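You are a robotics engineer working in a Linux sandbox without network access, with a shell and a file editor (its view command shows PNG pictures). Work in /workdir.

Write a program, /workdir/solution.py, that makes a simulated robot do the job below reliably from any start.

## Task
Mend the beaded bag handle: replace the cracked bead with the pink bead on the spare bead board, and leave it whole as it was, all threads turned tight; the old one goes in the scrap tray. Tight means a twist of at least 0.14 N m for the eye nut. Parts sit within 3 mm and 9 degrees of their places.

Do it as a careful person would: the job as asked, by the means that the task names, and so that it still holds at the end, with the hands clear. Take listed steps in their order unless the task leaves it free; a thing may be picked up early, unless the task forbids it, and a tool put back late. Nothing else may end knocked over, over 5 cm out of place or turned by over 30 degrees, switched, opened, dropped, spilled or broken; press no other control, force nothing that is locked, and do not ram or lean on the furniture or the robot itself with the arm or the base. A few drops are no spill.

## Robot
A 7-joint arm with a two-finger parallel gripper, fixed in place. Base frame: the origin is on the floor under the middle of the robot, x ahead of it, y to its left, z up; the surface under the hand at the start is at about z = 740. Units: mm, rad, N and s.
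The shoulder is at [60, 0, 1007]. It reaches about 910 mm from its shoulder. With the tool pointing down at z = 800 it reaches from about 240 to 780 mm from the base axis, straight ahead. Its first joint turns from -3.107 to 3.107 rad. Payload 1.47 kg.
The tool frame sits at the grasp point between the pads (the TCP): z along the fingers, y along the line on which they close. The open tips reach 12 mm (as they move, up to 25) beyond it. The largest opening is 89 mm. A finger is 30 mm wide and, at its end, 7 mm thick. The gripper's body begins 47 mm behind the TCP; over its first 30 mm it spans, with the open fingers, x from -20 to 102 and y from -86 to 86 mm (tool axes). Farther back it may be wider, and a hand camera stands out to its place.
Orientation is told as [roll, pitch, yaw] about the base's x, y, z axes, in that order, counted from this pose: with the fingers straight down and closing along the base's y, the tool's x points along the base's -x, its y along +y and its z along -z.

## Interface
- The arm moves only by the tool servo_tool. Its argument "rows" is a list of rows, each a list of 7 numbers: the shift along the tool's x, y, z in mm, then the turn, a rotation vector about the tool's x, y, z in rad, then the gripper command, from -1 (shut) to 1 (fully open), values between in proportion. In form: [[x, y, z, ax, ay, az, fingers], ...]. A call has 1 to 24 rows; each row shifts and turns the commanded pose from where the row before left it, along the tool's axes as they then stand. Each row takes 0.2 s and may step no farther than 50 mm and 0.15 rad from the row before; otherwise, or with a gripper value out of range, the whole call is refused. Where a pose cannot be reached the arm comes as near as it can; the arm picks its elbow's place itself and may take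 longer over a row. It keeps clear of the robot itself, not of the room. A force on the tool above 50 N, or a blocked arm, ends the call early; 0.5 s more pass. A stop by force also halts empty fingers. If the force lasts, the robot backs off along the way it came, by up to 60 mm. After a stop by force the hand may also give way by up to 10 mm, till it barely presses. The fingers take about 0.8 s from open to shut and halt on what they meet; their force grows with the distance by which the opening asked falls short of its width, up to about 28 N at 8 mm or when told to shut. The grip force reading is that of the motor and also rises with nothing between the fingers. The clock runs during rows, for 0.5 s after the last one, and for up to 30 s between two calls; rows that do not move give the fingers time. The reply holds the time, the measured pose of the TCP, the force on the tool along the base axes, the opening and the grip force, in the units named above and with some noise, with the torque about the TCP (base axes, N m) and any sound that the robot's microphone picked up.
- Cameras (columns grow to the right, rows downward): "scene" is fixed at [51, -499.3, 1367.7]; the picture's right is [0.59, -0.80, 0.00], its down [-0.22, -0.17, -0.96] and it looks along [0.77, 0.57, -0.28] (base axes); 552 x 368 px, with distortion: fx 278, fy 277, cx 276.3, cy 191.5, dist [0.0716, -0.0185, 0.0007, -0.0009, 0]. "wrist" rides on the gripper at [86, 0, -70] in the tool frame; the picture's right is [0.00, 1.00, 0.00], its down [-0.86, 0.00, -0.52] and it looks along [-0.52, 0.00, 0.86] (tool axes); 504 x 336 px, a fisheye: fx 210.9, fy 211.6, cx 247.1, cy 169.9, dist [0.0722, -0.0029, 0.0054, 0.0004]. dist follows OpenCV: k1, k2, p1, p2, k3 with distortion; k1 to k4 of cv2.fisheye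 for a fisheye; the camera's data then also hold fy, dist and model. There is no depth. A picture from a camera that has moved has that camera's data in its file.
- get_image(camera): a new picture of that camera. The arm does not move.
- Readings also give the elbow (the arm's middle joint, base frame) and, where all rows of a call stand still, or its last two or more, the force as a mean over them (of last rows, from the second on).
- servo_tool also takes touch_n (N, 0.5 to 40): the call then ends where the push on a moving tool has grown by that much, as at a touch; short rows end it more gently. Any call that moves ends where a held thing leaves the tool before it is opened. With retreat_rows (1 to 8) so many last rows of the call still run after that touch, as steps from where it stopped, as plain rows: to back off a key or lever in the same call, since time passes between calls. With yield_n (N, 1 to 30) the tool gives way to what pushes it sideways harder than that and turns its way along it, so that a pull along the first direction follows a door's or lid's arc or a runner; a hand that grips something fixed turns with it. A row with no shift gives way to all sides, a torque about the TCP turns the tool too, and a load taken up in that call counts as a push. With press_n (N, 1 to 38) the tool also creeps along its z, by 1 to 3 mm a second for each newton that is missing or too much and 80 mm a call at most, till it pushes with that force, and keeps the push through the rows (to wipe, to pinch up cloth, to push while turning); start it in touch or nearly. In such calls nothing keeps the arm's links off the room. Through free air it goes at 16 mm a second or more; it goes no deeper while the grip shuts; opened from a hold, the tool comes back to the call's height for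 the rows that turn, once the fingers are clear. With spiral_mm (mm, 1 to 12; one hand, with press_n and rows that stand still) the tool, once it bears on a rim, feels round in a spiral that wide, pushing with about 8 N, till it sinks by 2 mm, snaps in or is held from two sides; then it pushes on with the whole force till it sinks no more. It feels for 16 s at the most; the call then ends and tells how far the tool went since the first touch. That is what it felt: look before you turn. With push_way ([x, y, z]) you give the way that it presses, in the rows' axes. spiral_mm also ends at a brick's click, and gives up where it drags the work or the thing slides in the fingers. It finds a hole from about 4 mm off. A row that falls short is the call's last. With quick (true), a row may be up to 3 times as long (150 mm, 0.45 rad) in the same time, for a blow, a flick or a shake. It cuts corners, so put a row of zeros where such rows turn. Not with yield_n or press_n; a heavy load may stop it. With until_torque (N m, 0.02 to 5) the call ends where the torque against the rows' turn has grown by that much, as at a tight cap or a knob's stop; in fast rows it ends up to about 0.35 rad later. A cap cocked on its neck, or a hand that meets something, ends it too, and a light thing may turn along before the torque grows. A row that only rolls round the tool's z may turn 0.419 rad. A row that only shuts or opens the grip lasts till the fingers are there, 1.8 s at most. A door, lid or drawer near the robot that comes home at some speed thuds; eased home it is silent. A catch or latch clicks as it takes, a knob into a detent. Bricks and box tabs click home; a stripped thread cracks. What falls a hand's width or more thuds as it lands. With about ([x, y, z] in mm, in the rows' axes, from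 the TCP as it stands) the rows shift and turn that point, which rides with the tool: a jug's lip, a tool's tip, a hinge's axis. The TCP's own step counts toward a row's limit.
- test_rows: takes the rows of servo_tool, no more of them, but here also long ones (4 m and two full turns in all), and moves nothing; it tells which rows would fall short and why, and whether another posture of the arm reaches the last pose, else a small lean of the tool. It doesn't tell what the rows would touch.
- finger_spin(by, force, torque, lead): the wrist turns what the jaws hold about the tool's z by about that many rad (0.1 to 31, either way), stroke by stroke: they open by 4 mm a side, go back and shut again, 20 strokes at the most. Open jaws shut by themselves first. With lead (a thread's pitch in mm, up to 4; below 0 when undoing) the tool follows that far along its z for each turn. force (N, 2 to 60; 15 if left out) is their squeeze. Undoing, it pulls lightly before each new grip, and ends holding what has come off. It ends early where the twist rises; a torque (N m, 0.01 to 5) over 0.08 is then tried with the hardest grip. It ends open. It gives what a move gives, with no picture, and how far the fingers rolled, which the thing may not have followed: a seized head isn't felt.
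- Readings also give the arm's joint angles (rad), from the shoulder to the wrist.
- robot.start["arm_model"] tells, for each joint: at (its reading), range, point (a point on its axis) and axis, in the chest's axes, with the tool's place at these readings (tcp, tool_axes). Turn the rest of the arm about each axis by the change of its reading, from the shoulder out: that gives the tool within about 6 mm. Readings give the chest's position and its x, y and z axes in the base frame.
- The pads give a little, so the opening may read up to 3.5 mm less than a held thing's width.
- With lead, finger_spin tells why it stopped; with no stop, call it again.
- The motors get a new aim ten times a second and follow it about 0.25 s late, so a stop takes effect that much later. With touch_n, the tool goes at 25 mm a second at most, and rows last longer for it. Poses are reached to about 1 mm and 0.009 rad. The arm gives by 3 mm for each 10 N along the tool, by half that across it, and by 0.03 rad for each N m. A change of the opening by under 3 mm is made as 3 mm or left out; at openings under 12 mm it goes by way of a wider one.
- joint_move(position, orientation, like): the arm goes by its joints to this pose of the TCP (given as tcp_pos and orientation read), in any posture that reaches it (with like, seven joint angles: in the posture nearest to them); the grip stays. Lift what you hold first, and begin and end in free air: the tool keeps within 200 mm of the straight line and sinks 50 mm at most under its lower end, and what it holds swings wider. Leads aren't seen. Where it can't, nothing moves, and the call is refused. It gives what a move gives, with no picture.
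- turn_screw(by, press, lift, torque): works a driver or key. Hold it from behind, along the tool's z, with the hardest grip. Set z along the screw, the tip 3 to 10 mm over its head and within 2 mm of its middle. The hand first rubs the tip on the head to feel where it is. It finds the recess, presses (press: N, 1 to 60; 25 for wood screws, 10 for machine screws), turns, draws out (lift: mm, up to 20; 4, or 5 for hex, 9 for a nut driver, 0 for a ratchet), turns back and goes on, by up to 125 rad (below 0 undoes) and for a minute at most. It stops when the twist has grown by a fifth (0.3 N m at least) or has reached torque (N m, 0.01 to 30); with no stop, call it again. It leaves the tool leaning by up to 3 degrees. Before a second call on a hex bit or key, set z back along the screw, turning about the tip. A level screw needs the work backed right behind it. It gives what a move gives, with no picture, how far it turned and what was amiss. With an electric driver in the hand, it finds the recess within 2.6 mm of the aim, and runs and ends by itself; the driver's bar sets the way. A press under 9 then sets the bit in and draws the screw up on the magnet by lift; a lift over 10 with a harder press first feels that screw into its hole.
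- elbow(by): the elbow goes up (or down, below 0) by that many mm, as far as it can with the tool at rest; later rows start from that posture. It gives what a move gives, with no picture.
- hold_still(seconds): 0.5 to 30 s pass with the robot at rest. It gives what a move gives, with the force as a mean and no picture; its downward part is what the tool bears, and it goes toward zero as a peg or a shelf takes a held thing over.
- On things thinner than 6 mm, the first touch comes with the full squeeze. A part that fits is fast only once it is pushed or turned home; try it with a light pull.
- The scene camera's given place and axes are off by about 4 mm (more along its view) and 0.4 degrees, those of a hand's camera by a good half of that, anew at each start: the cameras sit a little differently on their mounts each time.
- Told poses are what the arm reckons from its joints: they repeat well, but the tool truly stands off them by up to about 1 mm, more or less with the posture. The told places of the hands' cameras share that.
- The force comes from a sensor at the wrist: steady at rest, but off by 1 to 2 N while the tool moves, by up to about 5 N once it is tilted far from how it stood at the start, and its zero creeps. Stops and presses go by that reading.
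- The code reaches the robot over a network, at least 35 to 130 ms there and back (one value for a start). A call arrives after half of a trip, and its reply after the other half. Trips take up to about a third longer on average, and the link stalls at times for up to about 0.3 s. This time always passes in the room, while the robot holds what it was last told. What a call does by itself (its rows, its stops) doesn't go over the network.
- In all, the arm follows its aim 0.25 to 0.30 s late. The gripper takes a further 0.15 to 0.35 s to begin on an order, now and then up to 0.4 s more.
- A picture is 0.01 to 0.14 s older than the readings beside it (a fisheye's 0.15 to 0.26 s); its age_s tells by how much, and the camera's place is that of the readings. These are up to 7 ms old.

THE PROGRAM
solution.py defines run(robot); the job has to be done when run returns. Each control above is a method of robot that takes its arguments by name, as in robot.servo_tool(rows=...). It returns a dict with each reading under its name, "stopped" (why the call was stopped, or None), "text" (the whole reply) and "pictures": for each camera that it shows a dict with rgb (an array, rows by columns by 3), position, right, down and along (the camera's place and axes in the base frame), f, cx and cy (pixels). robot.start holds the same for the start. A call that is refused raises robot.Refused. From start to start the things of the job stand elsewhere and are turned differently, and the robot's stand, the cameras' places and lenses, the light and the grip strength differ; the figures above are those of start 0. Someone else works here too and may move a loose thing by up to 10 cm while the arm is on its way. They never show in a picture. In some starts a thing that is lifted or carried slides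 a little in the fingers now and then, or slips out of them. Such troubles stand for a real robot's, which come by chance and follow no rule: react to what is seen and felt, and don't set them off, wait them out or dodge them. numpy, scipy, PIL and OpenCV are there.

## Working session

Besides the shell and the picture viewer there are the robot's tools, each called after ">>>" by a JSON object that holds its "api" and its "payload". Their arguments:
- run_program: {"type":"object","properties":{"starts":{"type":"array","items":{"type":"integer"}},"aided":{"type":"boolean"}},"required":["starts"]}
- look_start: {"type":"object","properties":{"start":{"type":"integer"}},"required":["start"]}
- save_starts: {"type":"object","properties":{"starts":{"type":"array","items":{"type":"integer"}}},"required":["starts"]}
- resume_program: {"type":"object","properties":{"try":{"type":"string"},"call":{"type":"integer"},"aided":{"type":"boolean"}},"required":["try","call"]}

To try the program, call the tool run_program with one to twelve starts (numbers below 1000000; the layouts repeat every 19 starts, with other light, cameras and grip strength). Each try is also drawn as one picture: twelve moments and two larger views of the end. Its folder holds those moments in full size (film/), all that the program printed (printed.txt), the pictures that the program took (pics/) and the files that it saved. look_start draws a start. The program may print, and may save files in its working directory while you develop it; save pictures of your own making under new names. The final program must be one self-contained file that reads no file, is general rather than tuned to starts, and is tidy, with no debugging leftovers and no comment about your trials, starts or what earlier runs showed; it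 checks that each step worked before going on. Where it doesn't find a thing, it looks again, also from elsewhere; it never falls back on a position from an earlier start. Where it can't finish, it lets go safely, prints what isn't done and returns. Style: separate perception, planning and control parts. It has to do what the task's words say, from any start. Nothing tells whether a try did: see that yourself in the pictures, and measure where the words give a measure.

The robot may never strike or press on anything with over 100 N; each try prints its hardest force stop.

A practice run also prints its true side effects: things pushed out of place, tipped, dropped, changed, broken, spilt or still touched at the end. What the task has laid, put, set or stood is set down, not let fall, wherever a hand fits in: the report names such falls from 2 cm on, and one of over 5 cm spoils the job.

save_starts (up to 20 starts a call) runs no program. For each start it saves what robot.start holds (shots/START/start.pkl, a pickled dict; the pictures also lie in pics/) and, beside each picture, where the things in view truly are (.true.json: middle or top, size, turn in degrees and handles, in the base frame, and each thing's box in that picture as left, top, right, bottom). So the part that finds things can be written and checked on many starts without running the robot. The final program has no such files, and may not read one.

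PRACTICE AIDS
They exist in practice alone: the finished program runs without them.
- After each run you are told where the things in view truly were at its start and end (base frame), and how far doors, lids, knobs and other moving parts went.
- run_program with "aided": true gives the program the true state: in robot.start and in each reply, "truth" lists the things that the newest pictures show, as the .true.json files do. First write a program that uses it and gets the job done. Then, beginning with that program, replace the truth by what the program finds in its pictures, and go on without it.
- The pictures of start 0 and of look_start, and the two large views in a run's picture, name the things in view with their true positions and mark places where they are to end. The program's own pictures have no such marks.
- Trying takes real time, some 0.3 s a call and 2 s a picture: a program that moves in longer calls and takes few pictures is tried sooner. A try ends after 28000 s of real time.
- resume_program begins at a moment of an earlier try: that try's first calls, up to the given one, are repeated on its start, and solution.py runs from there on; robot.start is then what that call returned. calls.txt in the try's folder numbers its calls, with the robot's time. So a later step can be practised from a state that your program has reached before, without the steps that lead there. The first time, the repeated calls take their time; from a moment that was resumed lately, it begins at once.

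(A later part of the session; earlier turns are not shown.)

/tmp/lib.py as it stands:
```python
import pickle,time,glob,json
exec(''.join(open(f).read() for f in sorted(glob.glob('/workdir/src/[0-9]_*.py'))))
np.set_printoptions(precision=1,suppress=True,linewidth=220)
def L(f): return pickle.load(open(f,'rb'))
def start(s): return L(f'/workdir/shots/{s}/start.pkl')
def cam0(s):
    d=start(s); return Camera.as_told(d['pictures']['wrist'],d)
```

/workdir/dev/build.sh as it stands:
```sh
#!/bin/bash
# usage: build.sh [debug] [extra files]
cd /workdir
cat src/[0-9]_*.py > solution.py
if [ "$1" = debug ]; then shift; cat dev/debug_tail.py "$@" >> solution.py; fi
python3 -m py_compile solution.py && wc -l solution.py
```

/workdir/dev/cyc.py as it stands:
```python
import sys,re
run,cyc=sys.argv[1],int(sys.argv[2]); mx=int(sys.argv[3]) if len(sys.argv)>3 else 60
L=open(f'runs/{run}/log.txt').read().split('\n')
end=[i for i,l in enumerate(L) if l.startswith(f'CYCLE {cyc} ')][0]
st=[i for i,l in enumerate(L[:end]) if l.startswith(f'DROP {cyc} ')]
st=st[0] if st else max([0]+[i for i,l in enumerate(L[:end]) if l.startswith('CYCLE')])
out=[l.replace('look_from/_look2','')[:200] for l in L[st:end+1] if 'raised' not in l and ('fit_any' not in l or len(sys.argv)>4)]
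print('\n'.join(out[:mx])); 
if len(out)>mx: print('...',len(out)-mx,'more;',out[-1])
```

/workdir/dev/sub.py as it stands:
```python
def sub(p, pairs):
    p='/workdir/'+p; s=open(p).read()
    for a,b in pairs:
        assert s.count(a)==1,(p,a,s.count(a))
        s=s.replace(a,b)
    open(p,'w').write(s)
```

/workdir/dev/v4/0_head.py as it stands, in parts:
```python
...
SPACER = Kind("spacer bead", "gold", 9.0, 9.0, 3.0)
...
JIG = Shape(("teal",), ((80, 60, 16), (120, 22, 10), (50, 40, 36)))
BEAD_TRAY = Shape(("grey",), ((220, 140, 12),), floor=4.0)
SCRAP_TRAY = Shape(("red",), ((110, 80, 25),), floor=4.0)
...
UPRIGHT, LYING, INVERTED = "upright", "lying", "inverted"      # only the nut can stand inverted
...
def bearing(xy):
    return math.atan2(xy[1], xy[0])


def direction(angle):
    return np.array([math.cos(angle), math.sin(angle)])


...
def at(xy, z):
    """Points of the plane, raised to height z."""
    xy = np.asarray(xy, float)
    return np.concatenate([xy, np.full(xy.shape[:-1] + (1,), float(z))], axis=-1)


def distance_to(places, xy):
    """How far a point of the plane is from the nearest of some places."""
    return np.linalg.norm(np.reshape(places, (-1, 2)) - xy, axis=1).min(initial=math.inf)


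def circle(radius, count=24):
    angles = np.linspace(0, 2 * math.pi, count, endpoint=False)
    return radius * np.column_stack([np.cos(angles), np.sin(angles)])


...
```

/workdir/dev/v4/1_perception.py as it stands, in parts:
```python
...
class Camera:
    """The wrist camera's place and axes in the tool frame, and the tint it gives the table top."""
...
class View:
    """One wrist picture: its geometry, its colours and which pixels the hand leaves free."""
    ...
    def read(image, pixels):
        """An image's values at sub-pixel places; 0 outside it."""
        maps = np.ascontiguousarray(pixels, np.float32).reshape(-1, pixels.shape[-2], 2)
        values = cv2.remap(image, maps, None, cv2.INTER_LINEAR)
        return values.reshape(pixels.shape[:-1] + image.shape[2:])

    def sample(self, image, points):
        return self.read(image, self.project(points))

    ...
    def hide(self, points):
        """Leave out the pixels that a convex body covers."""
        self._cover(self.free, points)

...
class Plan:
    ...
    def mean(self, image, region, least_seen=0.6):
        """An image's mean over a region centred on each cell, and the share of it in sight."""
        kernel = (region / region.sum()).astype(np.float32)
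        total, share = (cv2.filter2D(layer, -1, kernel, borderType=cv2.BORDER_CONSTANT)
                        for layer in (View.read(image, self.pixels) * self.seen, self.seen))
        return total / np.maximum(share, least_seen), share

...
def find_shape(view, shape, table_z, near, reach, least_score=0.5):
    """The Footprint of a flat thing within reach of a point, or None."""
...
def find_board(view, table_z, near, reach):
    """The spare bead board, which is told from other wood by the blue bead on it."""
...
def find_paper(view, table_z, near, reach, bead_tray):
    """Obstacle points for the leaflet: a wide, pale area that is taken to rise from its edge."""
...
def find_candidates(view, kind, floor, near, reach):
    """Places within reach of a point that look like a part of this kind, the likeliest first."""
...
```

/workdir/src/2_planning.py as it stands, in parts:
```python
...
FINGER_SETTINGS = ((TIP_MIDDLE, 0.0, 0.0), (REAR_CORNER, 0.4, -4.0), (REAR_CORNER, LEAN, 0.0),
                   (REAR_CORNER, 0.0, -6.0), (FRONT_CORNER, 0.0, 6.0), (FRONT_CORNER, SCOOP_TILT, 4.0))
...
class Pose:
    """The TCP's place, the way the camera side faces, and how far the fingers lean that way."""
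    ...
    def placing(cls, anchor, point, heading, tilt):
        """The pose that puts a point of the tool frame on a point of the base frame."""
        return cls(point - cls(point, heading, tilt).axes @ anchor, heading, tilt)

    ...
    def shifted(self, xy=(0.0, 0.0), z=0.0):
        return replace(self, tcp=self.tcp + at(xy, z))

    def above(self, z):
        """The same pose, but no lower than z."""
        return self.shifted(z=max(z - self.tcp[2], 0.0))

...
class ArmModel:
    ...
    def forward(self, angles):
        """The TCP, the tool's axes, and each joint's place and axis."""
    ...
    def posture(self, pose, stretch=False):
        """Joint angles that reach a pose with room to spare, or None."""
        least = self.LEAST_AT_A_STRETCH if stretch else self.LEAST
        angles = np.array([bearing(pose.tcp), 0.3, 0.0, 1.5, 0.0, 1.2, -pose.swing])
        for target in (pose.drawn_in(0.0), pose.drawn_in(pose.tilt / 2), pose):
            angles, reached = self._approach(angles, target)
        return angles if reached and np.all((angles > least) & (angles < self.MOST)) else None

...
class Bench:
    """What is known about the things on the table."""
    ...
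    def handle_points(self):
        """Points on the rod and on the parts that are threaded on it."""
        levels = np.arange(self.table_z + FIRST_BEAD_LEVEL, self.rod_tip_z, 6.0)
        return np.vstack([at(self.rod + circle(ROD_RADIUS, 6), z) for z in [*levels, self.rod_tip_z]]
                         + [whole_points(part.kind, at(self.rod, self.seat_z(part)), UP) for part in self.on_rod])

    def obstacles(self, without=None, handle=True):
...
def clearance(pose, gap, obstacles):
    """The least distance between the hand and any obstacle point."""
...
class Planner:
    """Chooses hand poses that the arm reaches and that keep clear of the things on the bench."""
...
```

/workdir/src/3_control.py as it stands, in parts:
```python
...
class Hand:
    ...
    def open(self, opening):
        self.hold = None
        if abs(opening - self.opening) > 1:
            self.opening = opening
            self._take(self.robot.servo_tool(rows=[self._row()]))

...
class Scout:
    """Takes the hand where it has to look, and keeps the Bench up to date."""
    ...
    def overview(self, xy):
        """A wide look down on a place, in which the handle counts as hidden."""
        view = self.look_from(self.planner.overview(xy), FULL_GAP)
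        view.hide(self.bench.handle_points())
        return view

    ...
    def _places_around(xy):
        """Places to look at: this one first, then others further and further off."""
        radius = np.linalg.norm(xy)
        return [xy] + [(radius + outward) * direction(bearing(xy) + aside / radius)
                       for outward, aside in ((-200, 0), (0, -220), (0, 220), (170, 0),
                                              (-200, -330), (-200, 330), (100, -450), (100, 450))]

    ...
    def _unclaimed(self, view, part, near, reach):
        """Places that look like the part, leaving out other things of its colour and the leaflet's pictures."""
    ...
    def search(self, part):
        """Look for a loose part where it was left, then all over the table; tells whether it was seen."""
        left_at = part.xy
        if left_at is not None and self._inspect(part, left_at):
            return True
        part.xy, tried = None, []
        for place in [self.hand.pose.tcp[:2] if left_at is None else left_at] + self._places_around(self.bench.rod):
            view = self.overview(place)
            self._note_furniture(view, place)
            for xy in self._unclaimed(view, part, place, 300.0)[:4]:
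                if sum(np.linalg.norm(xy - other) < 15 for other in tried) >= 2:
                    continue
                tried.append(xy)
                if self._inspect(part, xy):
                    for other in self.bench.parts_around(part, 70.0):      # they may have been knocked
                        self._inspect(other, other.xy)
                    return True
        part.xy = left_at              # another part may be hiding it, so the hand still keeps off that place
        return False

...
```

```bash
cd /workdir && python3 dev/cyc.py 036_start366 6 40 x | cut -c1-170; echo; python3 dev/cyc.py 036_start371 0 40 | cut -c1-170; echo;  python3 dev/cyc.py 036_start372 1 40 | cut -c1-170
```

```text
DROP 6 spacer bead near [604.4 330.4 989. ] t=1190.5
  _take STOP None thud
  PRINT setback: the spacer bead slipped out of the fingers
LOOK 72 _pinch_on_rod/ t=1202.3 tcp=[543.6, 154.0, 973.4] q=[ 1.  -0.1 -0.5  2.3 -1.1  0.8  1.8]
  fit_rod_tip [550.7 149.9] 1.36 | truth teal bead err [ 0.7 -0.1] z 789.0 yaw -89.0 tilt 0
  shut_on False 5.7 of 18.0
  raise_elbow [ 0.9 -0.3 -0.4  2.1 -0.3  1.1  0.8] off [0.2 0.2 0.5]
LOOK 73 overview/ t=1218.4 tcp=[480.3, 165.4, 1050.9] q=[ 0.9 -0.3 -0.4  2.1 -0.3  1.1  0.8]
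LOOK 74 _inspect/ t=1228.6 tcp=[599.1, 389.5, 818.2] q=[ 0.7  0.7 -0.3  1.8  1.5  0.7 -2. ]
  fit_any_stance spacer bead lying [603.5 413.5] 1.03
  find_eye_angle 97
  fit_any_stance eye nut lying [599.5 417.4] 1.08
  recognise None
LOOK 75 overview/ t=1238.0 tcp=[487.9, 162.0, 1051.0] q=[ 0.9 -0.3 -0.4  2.1 -0.3  1.1  0.8]
LOOK 76 _inspect/ t=1247.8 tcp=[599.2, 388.5, 818.9] q=[ 0.7  0.7 -0.3  1.8  1.5  0.7 -2. ]
  fit_any_stance spacer bead lying [603.2 411.2] 0.85
  find_eye_angle 92
  fit_any_stance eye nut lying [604.5 415.5] 1.09
  recognise None
  raise_elbow [ 0.8 -0.6 -0.3  2.4 -0.4  1.2  0.9] off [-0.2  1.2  0.4]
LOOK 77 overview/ t=1258.1 tcp=[398.8, 139.2, 1050.5] q=[ 0.8 -0.6 -0.3  2.4 -0.4  1.2  0.9]
  raise_elbow [ 0.6 -0.3 -0.6  2.1 -0.4  1.1  0.8] off [-0.7 -0.2 -0.2]
LOOK 78 overview/ t=1263.2 tcp=[511.4, -33.2, 1050.0] q=[ 0.6 -0.3 -0.6  2.1 -0.4  1.1  0.8]
LOOK 79 overview/ t=1268.5 tcp=[390.1, 333.5, 1049.9] q=[ 1.  -0.2 -0.1  2.1 -0.2  1.1  0.8]
LOOK 80 overview/ t=1273.4 tcp=[650.2, 206.6, 1049.7] q=[ 0.7  0.4 -0.4  1.4  0.   1.1  0.5]
  raise_elbow [-0.1 -0.6 -0.1  2.4 -0.2  1.1  0.7] off [ 0.5  0.3 -0.7]
LOOK 81 overview/ t=1280.4 tcp=[410.2, -102.2, 1049.8] q=[-0.1 -0.6 -0.1  2.4 -0.2  1.1  0.7]
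  raise_elbow [ 0.7 -0.5  0.3  2.3  0.   1.1  0.6] off [ 0.5 -0.3 -0.2]
LOOK 82 overview/ t=1287.2 tcp=[259.4, 333.3, 1050.1] q=[ 0.7 -0.5  0.3  2.3  0.   1.1  0.6]
LOOK 83 overview/ t=1295.8 tcp=[544.3, -280.2, 1049.7] q=[-0.1  0.1 -0.4  1.8 -0.1  1.1  0.5]
LOOK 84 overview/ t=1304.8 tcp=[277.5, 546.0, 1049.4] q=[ 0.8  0.2  0.5  1.6 -0.3  1.1  0.8]
CYCLE 6 spacer bead FAILED GiveUp('the spacer bead was not found') 

DROP 0 cream bead near [704.  179.6 988.7] t=333.7
  _take STOP None thud
  PRINT setback: the cream bead slipped out of the fingers
LOOK 13 _pinch_on_rod/ t=344.6 tcp=[693.9, 153.7, 977.0] q=[ 0.2  0.4  0.3  1.8 -1.1  0.9  1.7]
  fit_rod_tip [700.5 149.5] 1.31 | truth teal bead err [ 0.5 -0.5] z 789.0 yaw -88.0 tilt 0
  shut_on False 5.8 of 32.0
LOOK 14 overview/ t=360.7 tcp=[630.3, 169.1, 1050.0] q=[-0.   0.2  0.4  1.6 -0.3  1.1  0.7]
LOOK 15 _inspect/ t=368.3 tcp=[746.9, -32.9, 819.0] q=[ 0.1  0.7 -0.   1.6 -1.3  0.6  1.9]
  recognise None
  recognise None
LOOK 16 _inspect/ t=374.5 tcp=[746.8, -61.5, 818.5] q=[ 0.1  0.7 -0.   1.6 -1.3  0.6  1.9]
  recognise None
  recognise None
LOOK 17 _inspect/ t=386.4 tcp=[866.5, 144.3, 819.3] q=[-0.2  1.2  0.5  1.   0.3  0.4 -1.1]
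  recognise cream bead [904.7 146.5] floor 740 lying 48 | truth cream bead err [ 0.7 -0.5] z 755.0 yaw -43.0 tilt 90
LOOK 18 _inspect/ t=396.4 tcp=[897.8, 142.7, 864.0] q=[-0.1  1.2  0.4  0.9  0.   0.3 -0.5]
  recognise cream bead [904.7 146.1] floor 740 lying 48 | truth cream bead err [ 0.7 -0.9] z 755.0 yaw -43.0 tilt 90
  pick None
  drag cream bead None
CYCLE 0 cream bead FAILED GiveUp('the hand cannot get at the cream bead') 

DROP 1 cream bead near [621.1 332.8 988.3] t=454.1
  _take STOP None thud
  PRINT setback: the cream bead slipped out of the fingers
LOOK 22 _pinch_on_rod/ t=465.0 tcp=[593.0, 253.2, 976.6] q=[ 0.9  0.2 -0.3  2.  -1.   0.8  1.7]
  fit_rod_tip [600.7 250.3] 1.35 | truth teal bead err [0.7 0.3] z 789.0 yaw -89.0 tilt 0
  shut_on False 5.6 of 32.0
LOOK 23 overview/ t=481.0 tcp=[528.0, 256.0, 1049.4] q=[ 0.8  0.  -0.2  1.9 -0.2  1.1  0.7]
LOOK 24 _inspect/ t=488.2 tcp=[547.7, 249.6, 817.8] q=[ 0.8  0.4 -0.2  2.2 -1.4  0.6  2.2]
  recognise None
  recognise None
LOOK 25 _inspect/ t=495.0 tcp=[647.3, 75.4, 818.0] q=[ 0.6  0.5 -0.4  2.  -1.3  0.5  2.1]
  recognise None
  recognise None
LOOK 26 _inspect/ t=500.8 tcp=[647.4, 49.7, 817.9] q=[ 0.6  0.5 -0.4  2.  -1.3  0.5  2.1]
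  recognise None
  recognise None
LOOK 27 _inspect/ t=506.6 tcp=[647.7, 24.8, 818.3] q=[ 0.6  0.5 -0.4  2.  -1.3  0.5  2.1]
  recognise None
  recognise None
LOOK 28 overview/ t=514.2 tcp=[536.2, 253.3, 1049.9] q=[ 0.7  0.  -0.1  1.8 -0.2  1.1  0.7]
LOOK 29 _inspect/ t=521.2 tcp=[548.9, 248.2, 818.3] q=[ 0.7  0.4 -0.1  2.2 -1.4  0.6  2.3]
  recognise None
  recognise None
LOOK 30 _inspect/ t=528.1 tcp=[648.0, 72.9, 818.3] q=[ 0.5  0.5 -0.3  2.  -1.3  0.6  2.1]
  recognise None
  recognise None
LOOK 31 _inspect/ t=533.9 tcp=[648.3, 43.5, 818.0] q=[ 0.5  0.5 -0.3  2.  -1.3  0.5  2.1]
  recognise None
  recognise None
LOOK 32 _inspect/ t=539.8 tcp=[649.2, 17.4, 817.9] q=[ 0.5  0.5 -0.3  2.  -1.3  0.5  2.2]
  recognise None
  recognise None
LOOK 33 overview/ t=547.5 tcp=[378.3, 188.8, 1049.0] q=[ 0.8 -0.5 -0.2  2.4 -0.3  1.1  0.8]
LOOK 34 _inspect/ t=560.9 tcp=[652.2, 229.6, 818.5] q=[ 0.3  1.1 -0.5  0.9  1.1  1.7 -2.3]
  recognise None
  recognise None
LOOK 35 overview/ t=572.7 tcp=[589.2, 61.9, 1049.6] q=[ 1.3  0.  -1.1  1.9 -0.1  1.1  0.6]
  raise_elbow [ 1.   0.3 -1.   2.  -0.8  0.6  1.6] off [-0.2  0.4  0.1]
LOOK 36 _inspect/ t=581.3 tcp=[654.1, -11.2, 818.1] q=[ 0.9  0.7 -0.9  2.1 -0.8  0.2  1.9]
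  recognise None
... 18 more; CYCLE 1 cream bead FAILED GiveUp('the hand cannot get at the cream bead') 
```

```bash
cd /workdir && python3 dev/cyc.py 036_start372 1 80 | tail -12| cut -c1-170; N=$(python3 dev/cyc.py 036_start372 1 80 | grep LOOK | tail -1 | cut -d' ' -f2); echo $N; python3 dev/show.py /tmp/a.png 3 1.25 - 036_start366:73,79,84 036_start371:14,18 036_start372:$N
```

```text
LOOK 39 _inspect/ t=604.1 tcp=[546.0, 418.0, 818.7] q=[ 1.2  0.6 -0.4  1.8 -1.1  0.5  2. ]
  recognise None
  recognise None
LOOK 40 _inspect/ t=610.0 tcp=[545.6, 482.0, 818.3] q=[ 1.2  0.8 -0.4  1.7 -0.9  0.5  1.8]
  recognise None
  recognise None
LOOK 41 overview/ t=617.8 tcp=[636.3, 296.6, 1048.8] q=[ 0.6  0.4 -0.2  1.3 -0.1  1.2  0.6]
LOOK 42 _inspect/ t=629.2 tcp=[830.7, 312.6, 820.4] q=[ 0.3  1.2  0.1  0.9  0.8  0.6 -1.3]
  recognise cream bead [839.6 317.9] floor 739 lying 102 | truth cream bead err [-0.4  0.9] z 755.0 yaw 12.0 tilt 90
  pick None
  drag cream bead None
CYCLE 1 cream bead FAILED GiveUp('the hand cannot get at the cream bead') 
42
```

View /tmp/a.png

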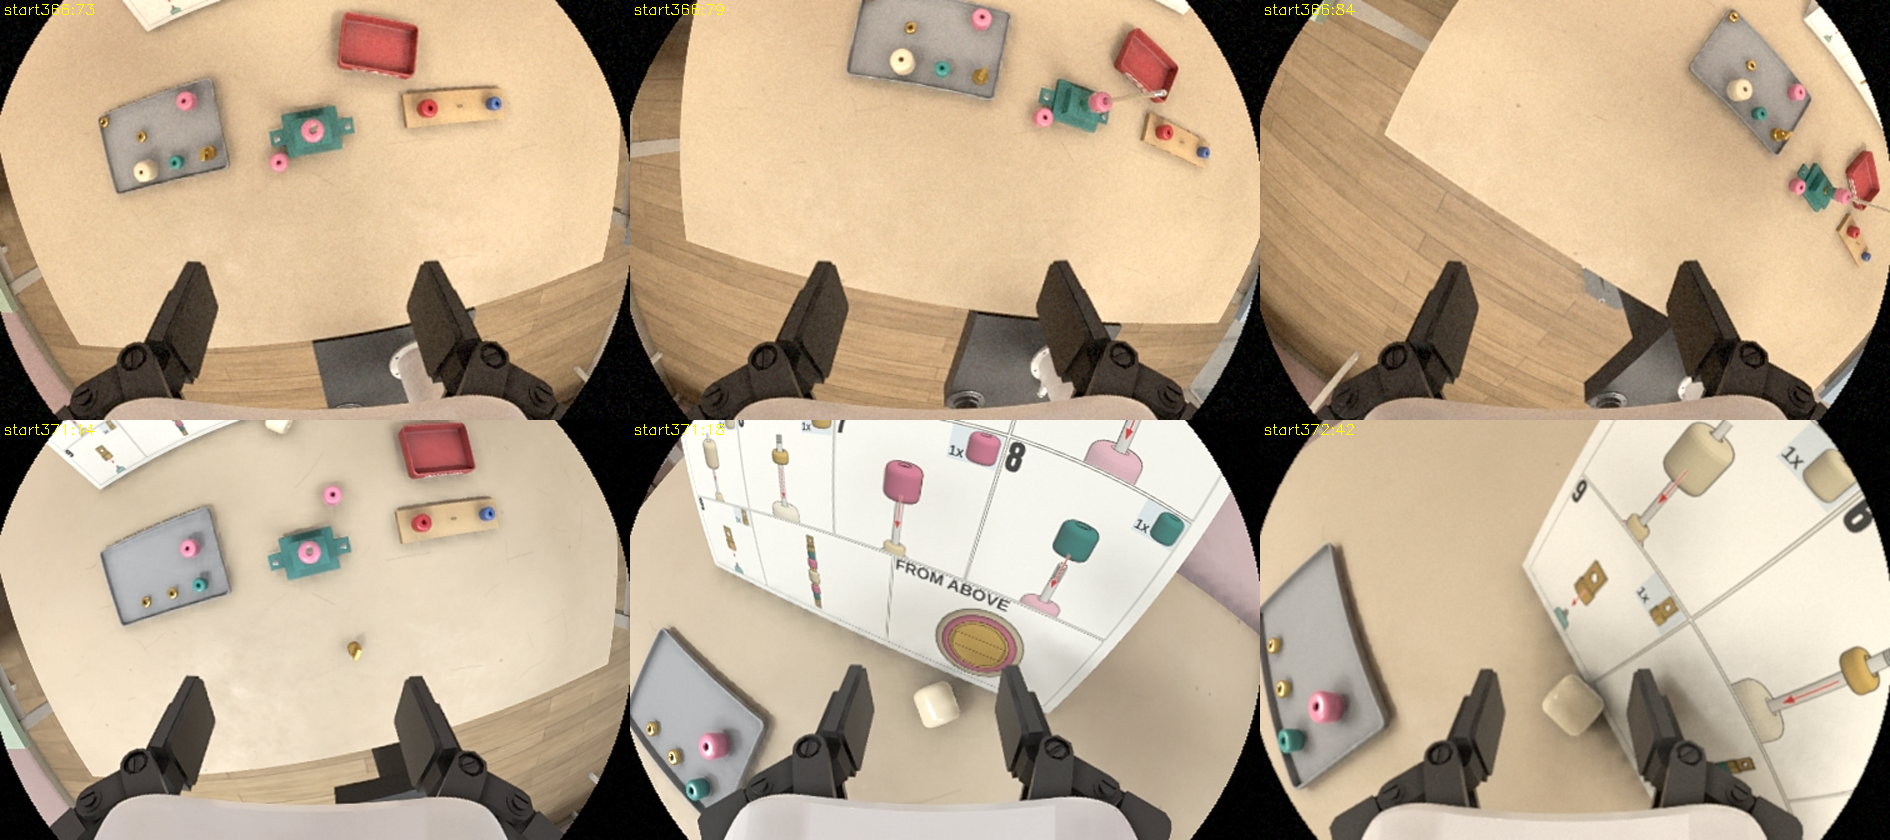

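```bash
cd /workdir && cat > /tmp/dbg.py <<'E'
exec(open('/tmp/lib.py').read())
def bench_for(run,last,layout):
    b=Bench(); snaps=[L(f'/workdir/runs/{run}/snap_{i:03d}.pkl') for i in range(last+1)]
    V=lambda d:View(Camera(*d['camera']),d['pic'],d)
    T={}
    for d in snaps:
        for t in d['truth']:
            if 'centre' in t: T[t['name']]=t
    b.rod=np.array(T['handle rod']['centre'][:2]); b.on_rod=b.on_rod[:2]
    v=V(snaps[1]); b.jig=find_shape(v,JIG,740,b.rod,100,0.3); b.bead_tray=find_shape(v,BEAD_TRAY,740,b.rod,330,0.8); b.scrap_tray=find_shape(v,SCRAP_TRAY,740,b.rod,400,0.6); b.board=find_board(v,740,b.rod,400)
    for d in snaps[1:]:
        if 'overview' in d['tag'] or 'measure' in d['tag']:
            b.paper=np.vstack([b.paper,find_paper(V(d),740,b.rod,450.,b.bead_tray)])
    return b,Planner(start(layout),b),snaps,V
if __name__=='__main__':
  for run,last,lay,xy,ang in (('036_start371',18,371%19,(904.7,146.1),48),('036_start372',42,372%19,(839.6,317.9),102)):
    b,P,snaps,V=bench_for(run,last,lay)
    part=b.parts[3]; part.xy=np.array(xy); part.floor=740; part.stance=LYING; part.angle=math.radians(ang)
    ob=b.obstacles(without=part)
    print(run,'paper dist',distance_to(b.paper[:,:2],part.xy),len(b.paper))
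    top=at(part.xy,772)
    for anchor,tilt,_ in FINGER_SETTINGS[:3]:
        for sw in np.arange(-1.2,1.3,0.15):
            p=Pose.placing(anchor,top,bearing(top)+sw,tilt); q=P.arm.posture(p,True); q2=P.arm.posture(p.above(b.cruise_z),True)
            if q is None: continue
            e,w=P.arm.forward(q)[2][[3,5]]; room=np.linalg.norm(ob[:,None]-np.linspace(e,w,15),axis=-1).min()
            print(f'  tilt {tilt:.2f} sw {sw:.2f} clear {clearance(p,0,ob):.0f} {clearance(p.shifted(z=45),0,ob):.0f} room {room:.0f} cruise {q2 is not None} q {q}')
E
python3 /tmp/dbg.py
```

```text
036_start371 paper dist 49.33659899101271 4121
  tilt 0.82 sw -0.45 clear 0 26 room 24 cruise True q [ 0.2  1.3  0.   0.7 -0.8  0.5  1.1]
  tilt 0.82 sw -0.30 clear 0 30 room 39 cruise True q [ 0.2  1.3  0.   0.8 -0.8  0.3  1. ]
  tilt 0.82 sw -0.15 clear 0 31 room 55 cruise True q [ 0.2  1.3  0.   0.9 -0.6  0.2  0.6]
  tilt 0.82 sw 0.30 clear 35 39 room 49 cruise True q [ 0.2  1.3  0.   0.8  0.7  0.3 -0.9]
  tilt 0.82 sw 0.45 clear 57 62 room 69 cruise True q [ 0.1  1.3  0.   0.7  0.8  0.5 -1.1]
036_start372 paper dist 30.472446570631618 4753
  tilt 0.82 sw -0.60 clear 34 75 room 45 cruise True q [ 0.5  1.3  0.   0.7 -0.9  0.7  1.3]
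  tilt 0.82 sw -0.45 clear 35 59 room 32 cruise True q [ 0.4  1.2  0.   0.9 -0.9  0.5  1.2]
  tilt 0.82 sw -0.30 clear 24 57 room 33 cruise True q [ 0.4  1.2  0.   1.  -0.9  0.3  1.1]
  tilt 0.82 sw 0.30 clear 28 61 room 30 cruise True q [ 0.4  1.2  0.   1.   0.9  0.3 -1. ]
  tilt 0.82 sw 0.45 clear 30 57 room 54 cruise True q [ 0.4  1.2  0.   0.9  0.9  0.4 -1.2]
  tilt 0.82 sw 0.60 clear 30 52 room 79 cruise True q [ 0.3  1.3  0.   0.8  0.9  0.6 -1.3]
```

```bash
cd /workdir && cat > /tmp/d2.py <<'E'
__name__='x'
exec(open('/tmp/dbg.py').read())
b,P,snaps,V=bench_for('036_start366',84,366%19)
for i in (73,75,79,80,84):
    v=V(snaps[i]); v.hide(b.handle_points())
    for reach in (300.,400.):
        t=time.time(); c=find_candidates(v,SPACER,740,v.eye[:2],reach)
        print(i,v.eye[:2],reach,[tuple(np.round(x).astype(int).tolist()) for x in c],f'{time.time()-t:.2f}')
# coverage of the search: cells of the work area that some overview shows within its reach
def cover(places,reach,rod):
    g=np.stack(np.meshgrid(np.arange(200,1000,10.),np.arange(-500,900,10.)),-1).reshape(-1,2)
    g=g[(np.linalg.norm(g-rod,axis=1)<520)&(np.linalg.norm(g,axis=1)>300)&(np.linalg.norm(g,axis=1)<900)]
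    n=np.zeros(len(g)); d=snaps[75]
    for pl in places:
        p=P.overview(pl); r=dict(d,tcp_pos=p.tcp,orientation=p.orientation); v=View(Camera(*d['camera']),d['pic'],r)
        ok=np.ones(len(g),bool)
        for off in circle(12,4): ok&=v.sample(v.free,at(g+off,745)[None])[0]>0.5
        n+=ok&(np.linalg.norm(g-pl,axis=1)<reach)
    return (n>0).mean().round(3),(n>1).mean().round(3)
for rod in ([550,150],[550,300],[700,150],[650,250]):
    rod=np.array(rod,float); R=np.linalg.norm(rod); pl=Scout._places_around(rod)
    more=pl+[(R+170)*direction(bearing(rod)+a/R) for a in (-220,220)]
    print(rod,cover(pl,300,rod),cover(pl,400,rod),cover(more,300,rod),cover(more,400,rod))
E
python3 /tmp/d2.py
```

```text
73 [544.9 155.8] 300.0 [(551, 312), (605, 422)] 0.03
73 [544.9 155.8] 400.0 [(551, 312), (605, 422), (651, 494)] 0.04
75 [552.2 151.6] 300.0 [(550, 314), (606, 422)] 0.03
75 [552.2 151.6] 400.0 [(550, 314), (650, 492), (606, 422), (824, 340)] 0.05
79 [453.4 348.1] 300.0 [(553, 306), (605, 420)] 0.03
79 [453.4 348.1] 400.0 [(553, 306), (605, 420)] 0.05
80 [714.4 196.6] 300.0 [(922, 237), (826, 43), (552, 307), (840, 11), (604, 421), (808, 337)] 0.04
80 [714.4 196.6] 400.0 [(922, 237), (826, 43), (552, 307), (840, 11), (648, 493), (604, 421)] 0.06
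84 [330.1 584.6] 300.0 [] 0.03
84 [330.1 584.6] 400.0 [(554, 307), (564, 293), (608, 419), (654, 489), (572, 281)] 0.06
[550. 150.] (np.float64(0.955), np.float64(0.802)) (np.float64(0.996), np.float64(0.922)) (np.float64(1.0), np.float64(0.927)) (np.float64(1.0), np.float64(0.995))
[550. 300.] (np.float64(0.992), np.float64(0.885)) (np.float64(1.0), np.float64(0.966)) (np.float64(1.0), np.float64(0.967)) (np.float64(1.0), np.float64(1.0))
[700. 150.] (np.float64(1.0), np.float64(0.928)) (np.float64(1.0), np.float64(0.992)) (np.float64(1.0), np.float64(0.938)) (np.float64(1.0), np.float64(1.0))
[650. 250.] (np.float64(1.0), np.float64(0.942)) (np.float64(1.0), np.float64(0.987)) (np.float64(1.0), np.float64(0.96)) (np.float64(1.0), np.float64(1.0))
```

```bash
cd /workdir && python3 - <<'E'
exec(open('dev/sub.py').read())
sub('src/3_control.py',[('''                       for outward, aside in ((-200, 0), (0, -220), (0, 220), (170, 0),
                                              (-200, -330), (-200, 330), (100, -450), (100, 450))]''',
'''                       for outward, aside in ((-200, 0), (0, -220), (0, 220), (170, 0), (170, -220), (170, 220),
                                              (-200, -330), (-200, 330), (100, -450), (100, 450))]'''),
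('for xy in self._unclaimed(view, part, place, 300.0)[:4]:','for xy in self._unclaimed(view, part, place, 400.0)[:4]:')])
E
grep -E "^(DROP|CYCLE)" runs/036_start365/log.txt | cut -c1-100; C=$(grep -E "^CYCLE . eye nut" runs/036_start365/log.txt | tail -1 | cut -d' ' -f2); python3 dev/cyc.py 036_start365 $C 70 | grep -v "find_eye" | cut -c1-170
```

```text
DROP 0 eye nut near [535.9 152.3 956.3] t=485.8
CYCLE 0 eye nut ok 228 s
DROP 1 spacer bead near [597.6 282.7 988.3] t=600.1
CYCLE 1 spacer bead ok 89 s
DROP 2 cream bead near [593.  252.5 988.3] t=684.3
CYCLE 2 cream bead ok 165 s
DROP 3 cream bead near [647.1 478.2 921.8] t=846.1
CYCLE 3 cream bead ok 172 s
DROP 4 eye nut near [571.6 198.4 988.3] t=1026.8
CYCLE 4 eye nut ok 156 s
DROP 5 pink bead near [615.9 305.8 988.3] t=1178.3
CYCLE 5 pink bead ok 92 s
DROP 6 cream bead near [647.2 477.5 921.8] t=1270.9
CYCLE 6 cream bead ok 140 s
DROP 7 eye nut near [540.5 150.7 988.3] t=1415.6
CYCLE 7 eye nut ok 205 s
DROP 8 spacer bead near [601.  314.  988.3] t=1614.9
CYCLE 8 spacer bead ok 89 s
DROP 7 eye nut near [540.5 150.7 988.3] t=1415.6
  _take STOP None thud
  PRINT setback: the eye nut slipped out of the fingers
  shut_on False 0.0 of 6.0
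LOOK 89 overview/ t=1437.3 tcp=[535.9, 252.6, 1049.2] q=[ 1.   0.  -0.4  1.8 -0.1  1.1  0.6]
LOOK 90 _inspect/ t=1444.9 tcp=[532.6, 110.9, 816.2] q=[ 0.8  0.2 -0.4  2.4 -1.5  0.6  2.4]
  recognise None
  recognise None
LOOK 91 _inspect/ t=1451.0 tcp=[530.0, 129.6, 815.3] q=[ 0.8  0.3 -0.4  2.4 -1.5  0.6  2.4]
  recognise None
  recognise None
LOOK 92 _inspect/ t=1463.4 tcp=[599.7, 448.2, 820.5] q=[ 0.7  0.7 -0.1  1.7  1.5  0.5 -1.9]
  recognise None
LOOK 93 _inspect/ t=1474.2 tcp=[661.3, 539.4, 819.9] q=[ 1.1  1.2 -0.6  1.1 -0.3  0.4  1.2]
  recognise None
  recognise None
LOOK 94 overview/ t=1483.1 tcp=[535.6, 253.8, 1049.1] q=[ 1.   0.  -0.5  1.8 -0.1  1.1  0.7]
LOOK 95 _inspect/ t=1491.3 tcp=[532.8, 107.7, 815.6] q=[ 0.9  0.3 -0.5  2.4 -1.5  0.6  2.4]
  recognise None
  recognise None
LOOK 96 _inspect/ t=1500.2 tcp=[592.3, 458.3, 820.3] q=[ 1.1  0.8 -0.3  1.6 -1.   0.6  1.8]
  recognise None
LOOK 97 _inspect/ t=1507.2 tcp=[661.2, 539.0, 820.1] q=[ 0.9  1.1 -0.2  1.1 -0.8  0.5  1.4]
  recognise None
  recognise None
LOOK 98 overview/ t=1515.9 tcp=[377.9, 188.8, 1050.6] q=[ 0.8 -0.5 -0.1  2.4 -0.2  1.1  0.8]
LOOK 99 _inspect/ t=1523.5 tcp=[527.8, 89.1, 815.6] q=[ 0.3  0.2  0.1  2.4 -1.5  0.7  2.4]
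  recognise eye nut [532.   84.9] floor 739 lying 98 | truth eye nut err [  2.  -12.1] z 751.0 yaw -172.0 tilt 90
  pick swing 1.54 tilt -0.44 ready False width 22.0 open 34 z 771 upright
  shut_on True 21.3 of 22.0
  _set_down None
  _set_down [540.2 151.3] floor 739 swing -0.82 tilt 0.92 upright
  feel True off [0.1 0.4 5.6] F [0.0, -0.2, 1.0]
LOOK 100 _inspect/ t=1565.2 tcp=[532.5, 155.0, 815.3] q=[ 0.4  0.3  0.1  2.3 -1.5  0.7  2.4]
  recognise eye nut [536.3 153.4] floor 739 upright 76 | truth eye nut err [-0.7 -0.6] z 758.0 yaw 74.0 tilt 0
  pick swing 1.05 tilt 0.00 ready True width 6.0 open 34 z 784 upright
LOOK 101 _pick/_centre_on/_look2 t=1579.7 tcp=[536.4, 153.5, 783.4] q=[ 0.5  0.4 -0.2  2.1  0.1  0.6 -1.1]
  fit_body eye nut [0.3 1.2] 1.75
  _set_down None
  _set_down [540.2 151.3] floor 739 swing -0.80 tilt 0.00 upright
  feel True off [ 0.2 -0.   5.2] F [0.1, -0.2, 0.6]
  _carry === eye nut deliver t=1596.7
CYCLE 7 eye nut ok 205 s
```

```bash
cd /workdir && for C in 0 4; do python3 dev/cyc.py 036_start365 $C 90 | grep -v "find_eye\|recognise None\|LOOK" | cut -c1-170; done; cat runs/036_start365/printed.txt; grep -l "dropped" runs/*/*.txt | head
```

```text
DROP 0 eye nut near [535.9 152.3 956.3] t=485.8
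  _take STOP None thud
  PRINT setback: the eye nut slipped out of the fingers
  shut_on False 0.0 of 6.0
  recognise eye nut [538.1 152.1] floor 739 upright 155 | truth eye nut err [ 0.1 -0.9] z 758.0 yaw 157.0 tilt 0
  recognise eye nut [537.8 152.3] floor 739 upright 158 | truth eye nut err [-0.2 -0.7] z 758.0 yaw 157.0 tilt 0
  pick swing -0.66 tilt 0.00 ready True width 6.0 open 34 z 784 upright
  drag eye nut swing -0.00 tilt 0.00 from [537.8 152.3] to [530.1 181.2]
  feel True off [0.1 0.2 3.6] F [0.4, 0.5, -0.5]
  recognise eye nut [539.9 155.1] floor 739 upright 151 | truth eye nut err [ 0.9 -0.9] z 758.0 yaw 156.0 tilt 0
  recognise eye nut [539.4 155.2] floor 739 upright 156 | truth eye nut err [ 0.4 -0.8] z 758.0 yaw 156.0 tilt 0
  recognise eye nut [539.5 155.2] floor 739 upright 156 | truth eye nut err [ 0.5 -0.8] z 758.0 yaw 156.0 tilt 0
  pick swing -0.70 tilt 0.00 ready True width 6.0 open 34 z 784 upright
  fit_body eye nut [-0.2 -0. ] 1.67
  _set_down None
  _set_down [540.2 151.3] floor 739 swing -0.80 tilt 0.00 upright
  feel True off [ 0.4 -0.2  5. ] F [0.2, 0.5, -0.1]
  _carry === eye nut deliver t=579.0
CYCLE 0 eye nut ok 228 s
DROP 4 eye nut near [571.6 198.4 988.3] t=1026.8
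  _take STOP None thud
  PRINT setback: the eye nut slipped out of the fingers
  shut_on False 0.0 of 6.0
  recognise eye nut [665.8  74. ] floor 739 lying 282 | truth eye nut err [-1.2 10. ] z 751.0 yaw 9.0 tilt 90
  recognise eye nut [665.7  74. ] floor 739 lying 278 | truth eye nut err [-1.3 10. ] z 751.0 yaw 9.0 tilt 90
  pick None
  drag eye nut swing 0.75 tilt 0.00 from [665.7  74. ] to [665.7 104. ]
  feel True off [-0.3  0.2  3.3] F [0.2, 0.2, 0.3]
  recognise eye nut [665.6 101.3] floor 739 lying 278 | truth eye nut err [-1.4 10.3] z 751.0 yaw 9.0 tilt 90
  recognise eye nut [666.2 101.1] floor 739 lying 278 | truth eye nut err [-0.8 10.1] z 751.0 yaw 9.0 tilt 90
  pick swing -1.57 tilt -0.44 ready False width 22.0 open 34 z 771 upright
  shut_on True 21.3 of 22.0
  _set_down None
  _set_down [540.2 151.3] floor 739 swing -0.82 tilt 0.92 upright
  feel True off [ 0.3 -0.1  5.6] F [-0.2, 0.2, 0.8]
  recognise eye nut [537.7 152.3] floor 739 upright 136 | truth eye nut err [-0.3 -0.7] z 758.0 yaw 135.0 tilt 0
  pick swing -1.04 tilt 0.00 ready True width 6.0 open 34 z 784 upright
  fit_body eye nut [ 0.8 -0.5] 1.61
  _set_down None
  _set_down [540.2 151.3] floor 739 swing -0.80 tilt 0.00 upright
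  feel True off [ 0.2 -0.4  5. ] F [0.0, 0.1, 0.5]
  _carry === eye nut deliver t=1160.2
CYCLE 4 eye nut ok 156 s
good 9 bad 0
```

```bash
cd /workdir && dev/build.sh && cp solution.py dev/solution_037.py && awk 'length>120' solution.py; python3 -m pyflakes solution.py 2>&1 | head; diff dev/solution_028.py solution.py | grep -c '^[<>]'; grep -n "open(\"\|pickle\|truth" solution.py
```

```text
1878 solution.py
python3.13: No module named pyflakes
55
```

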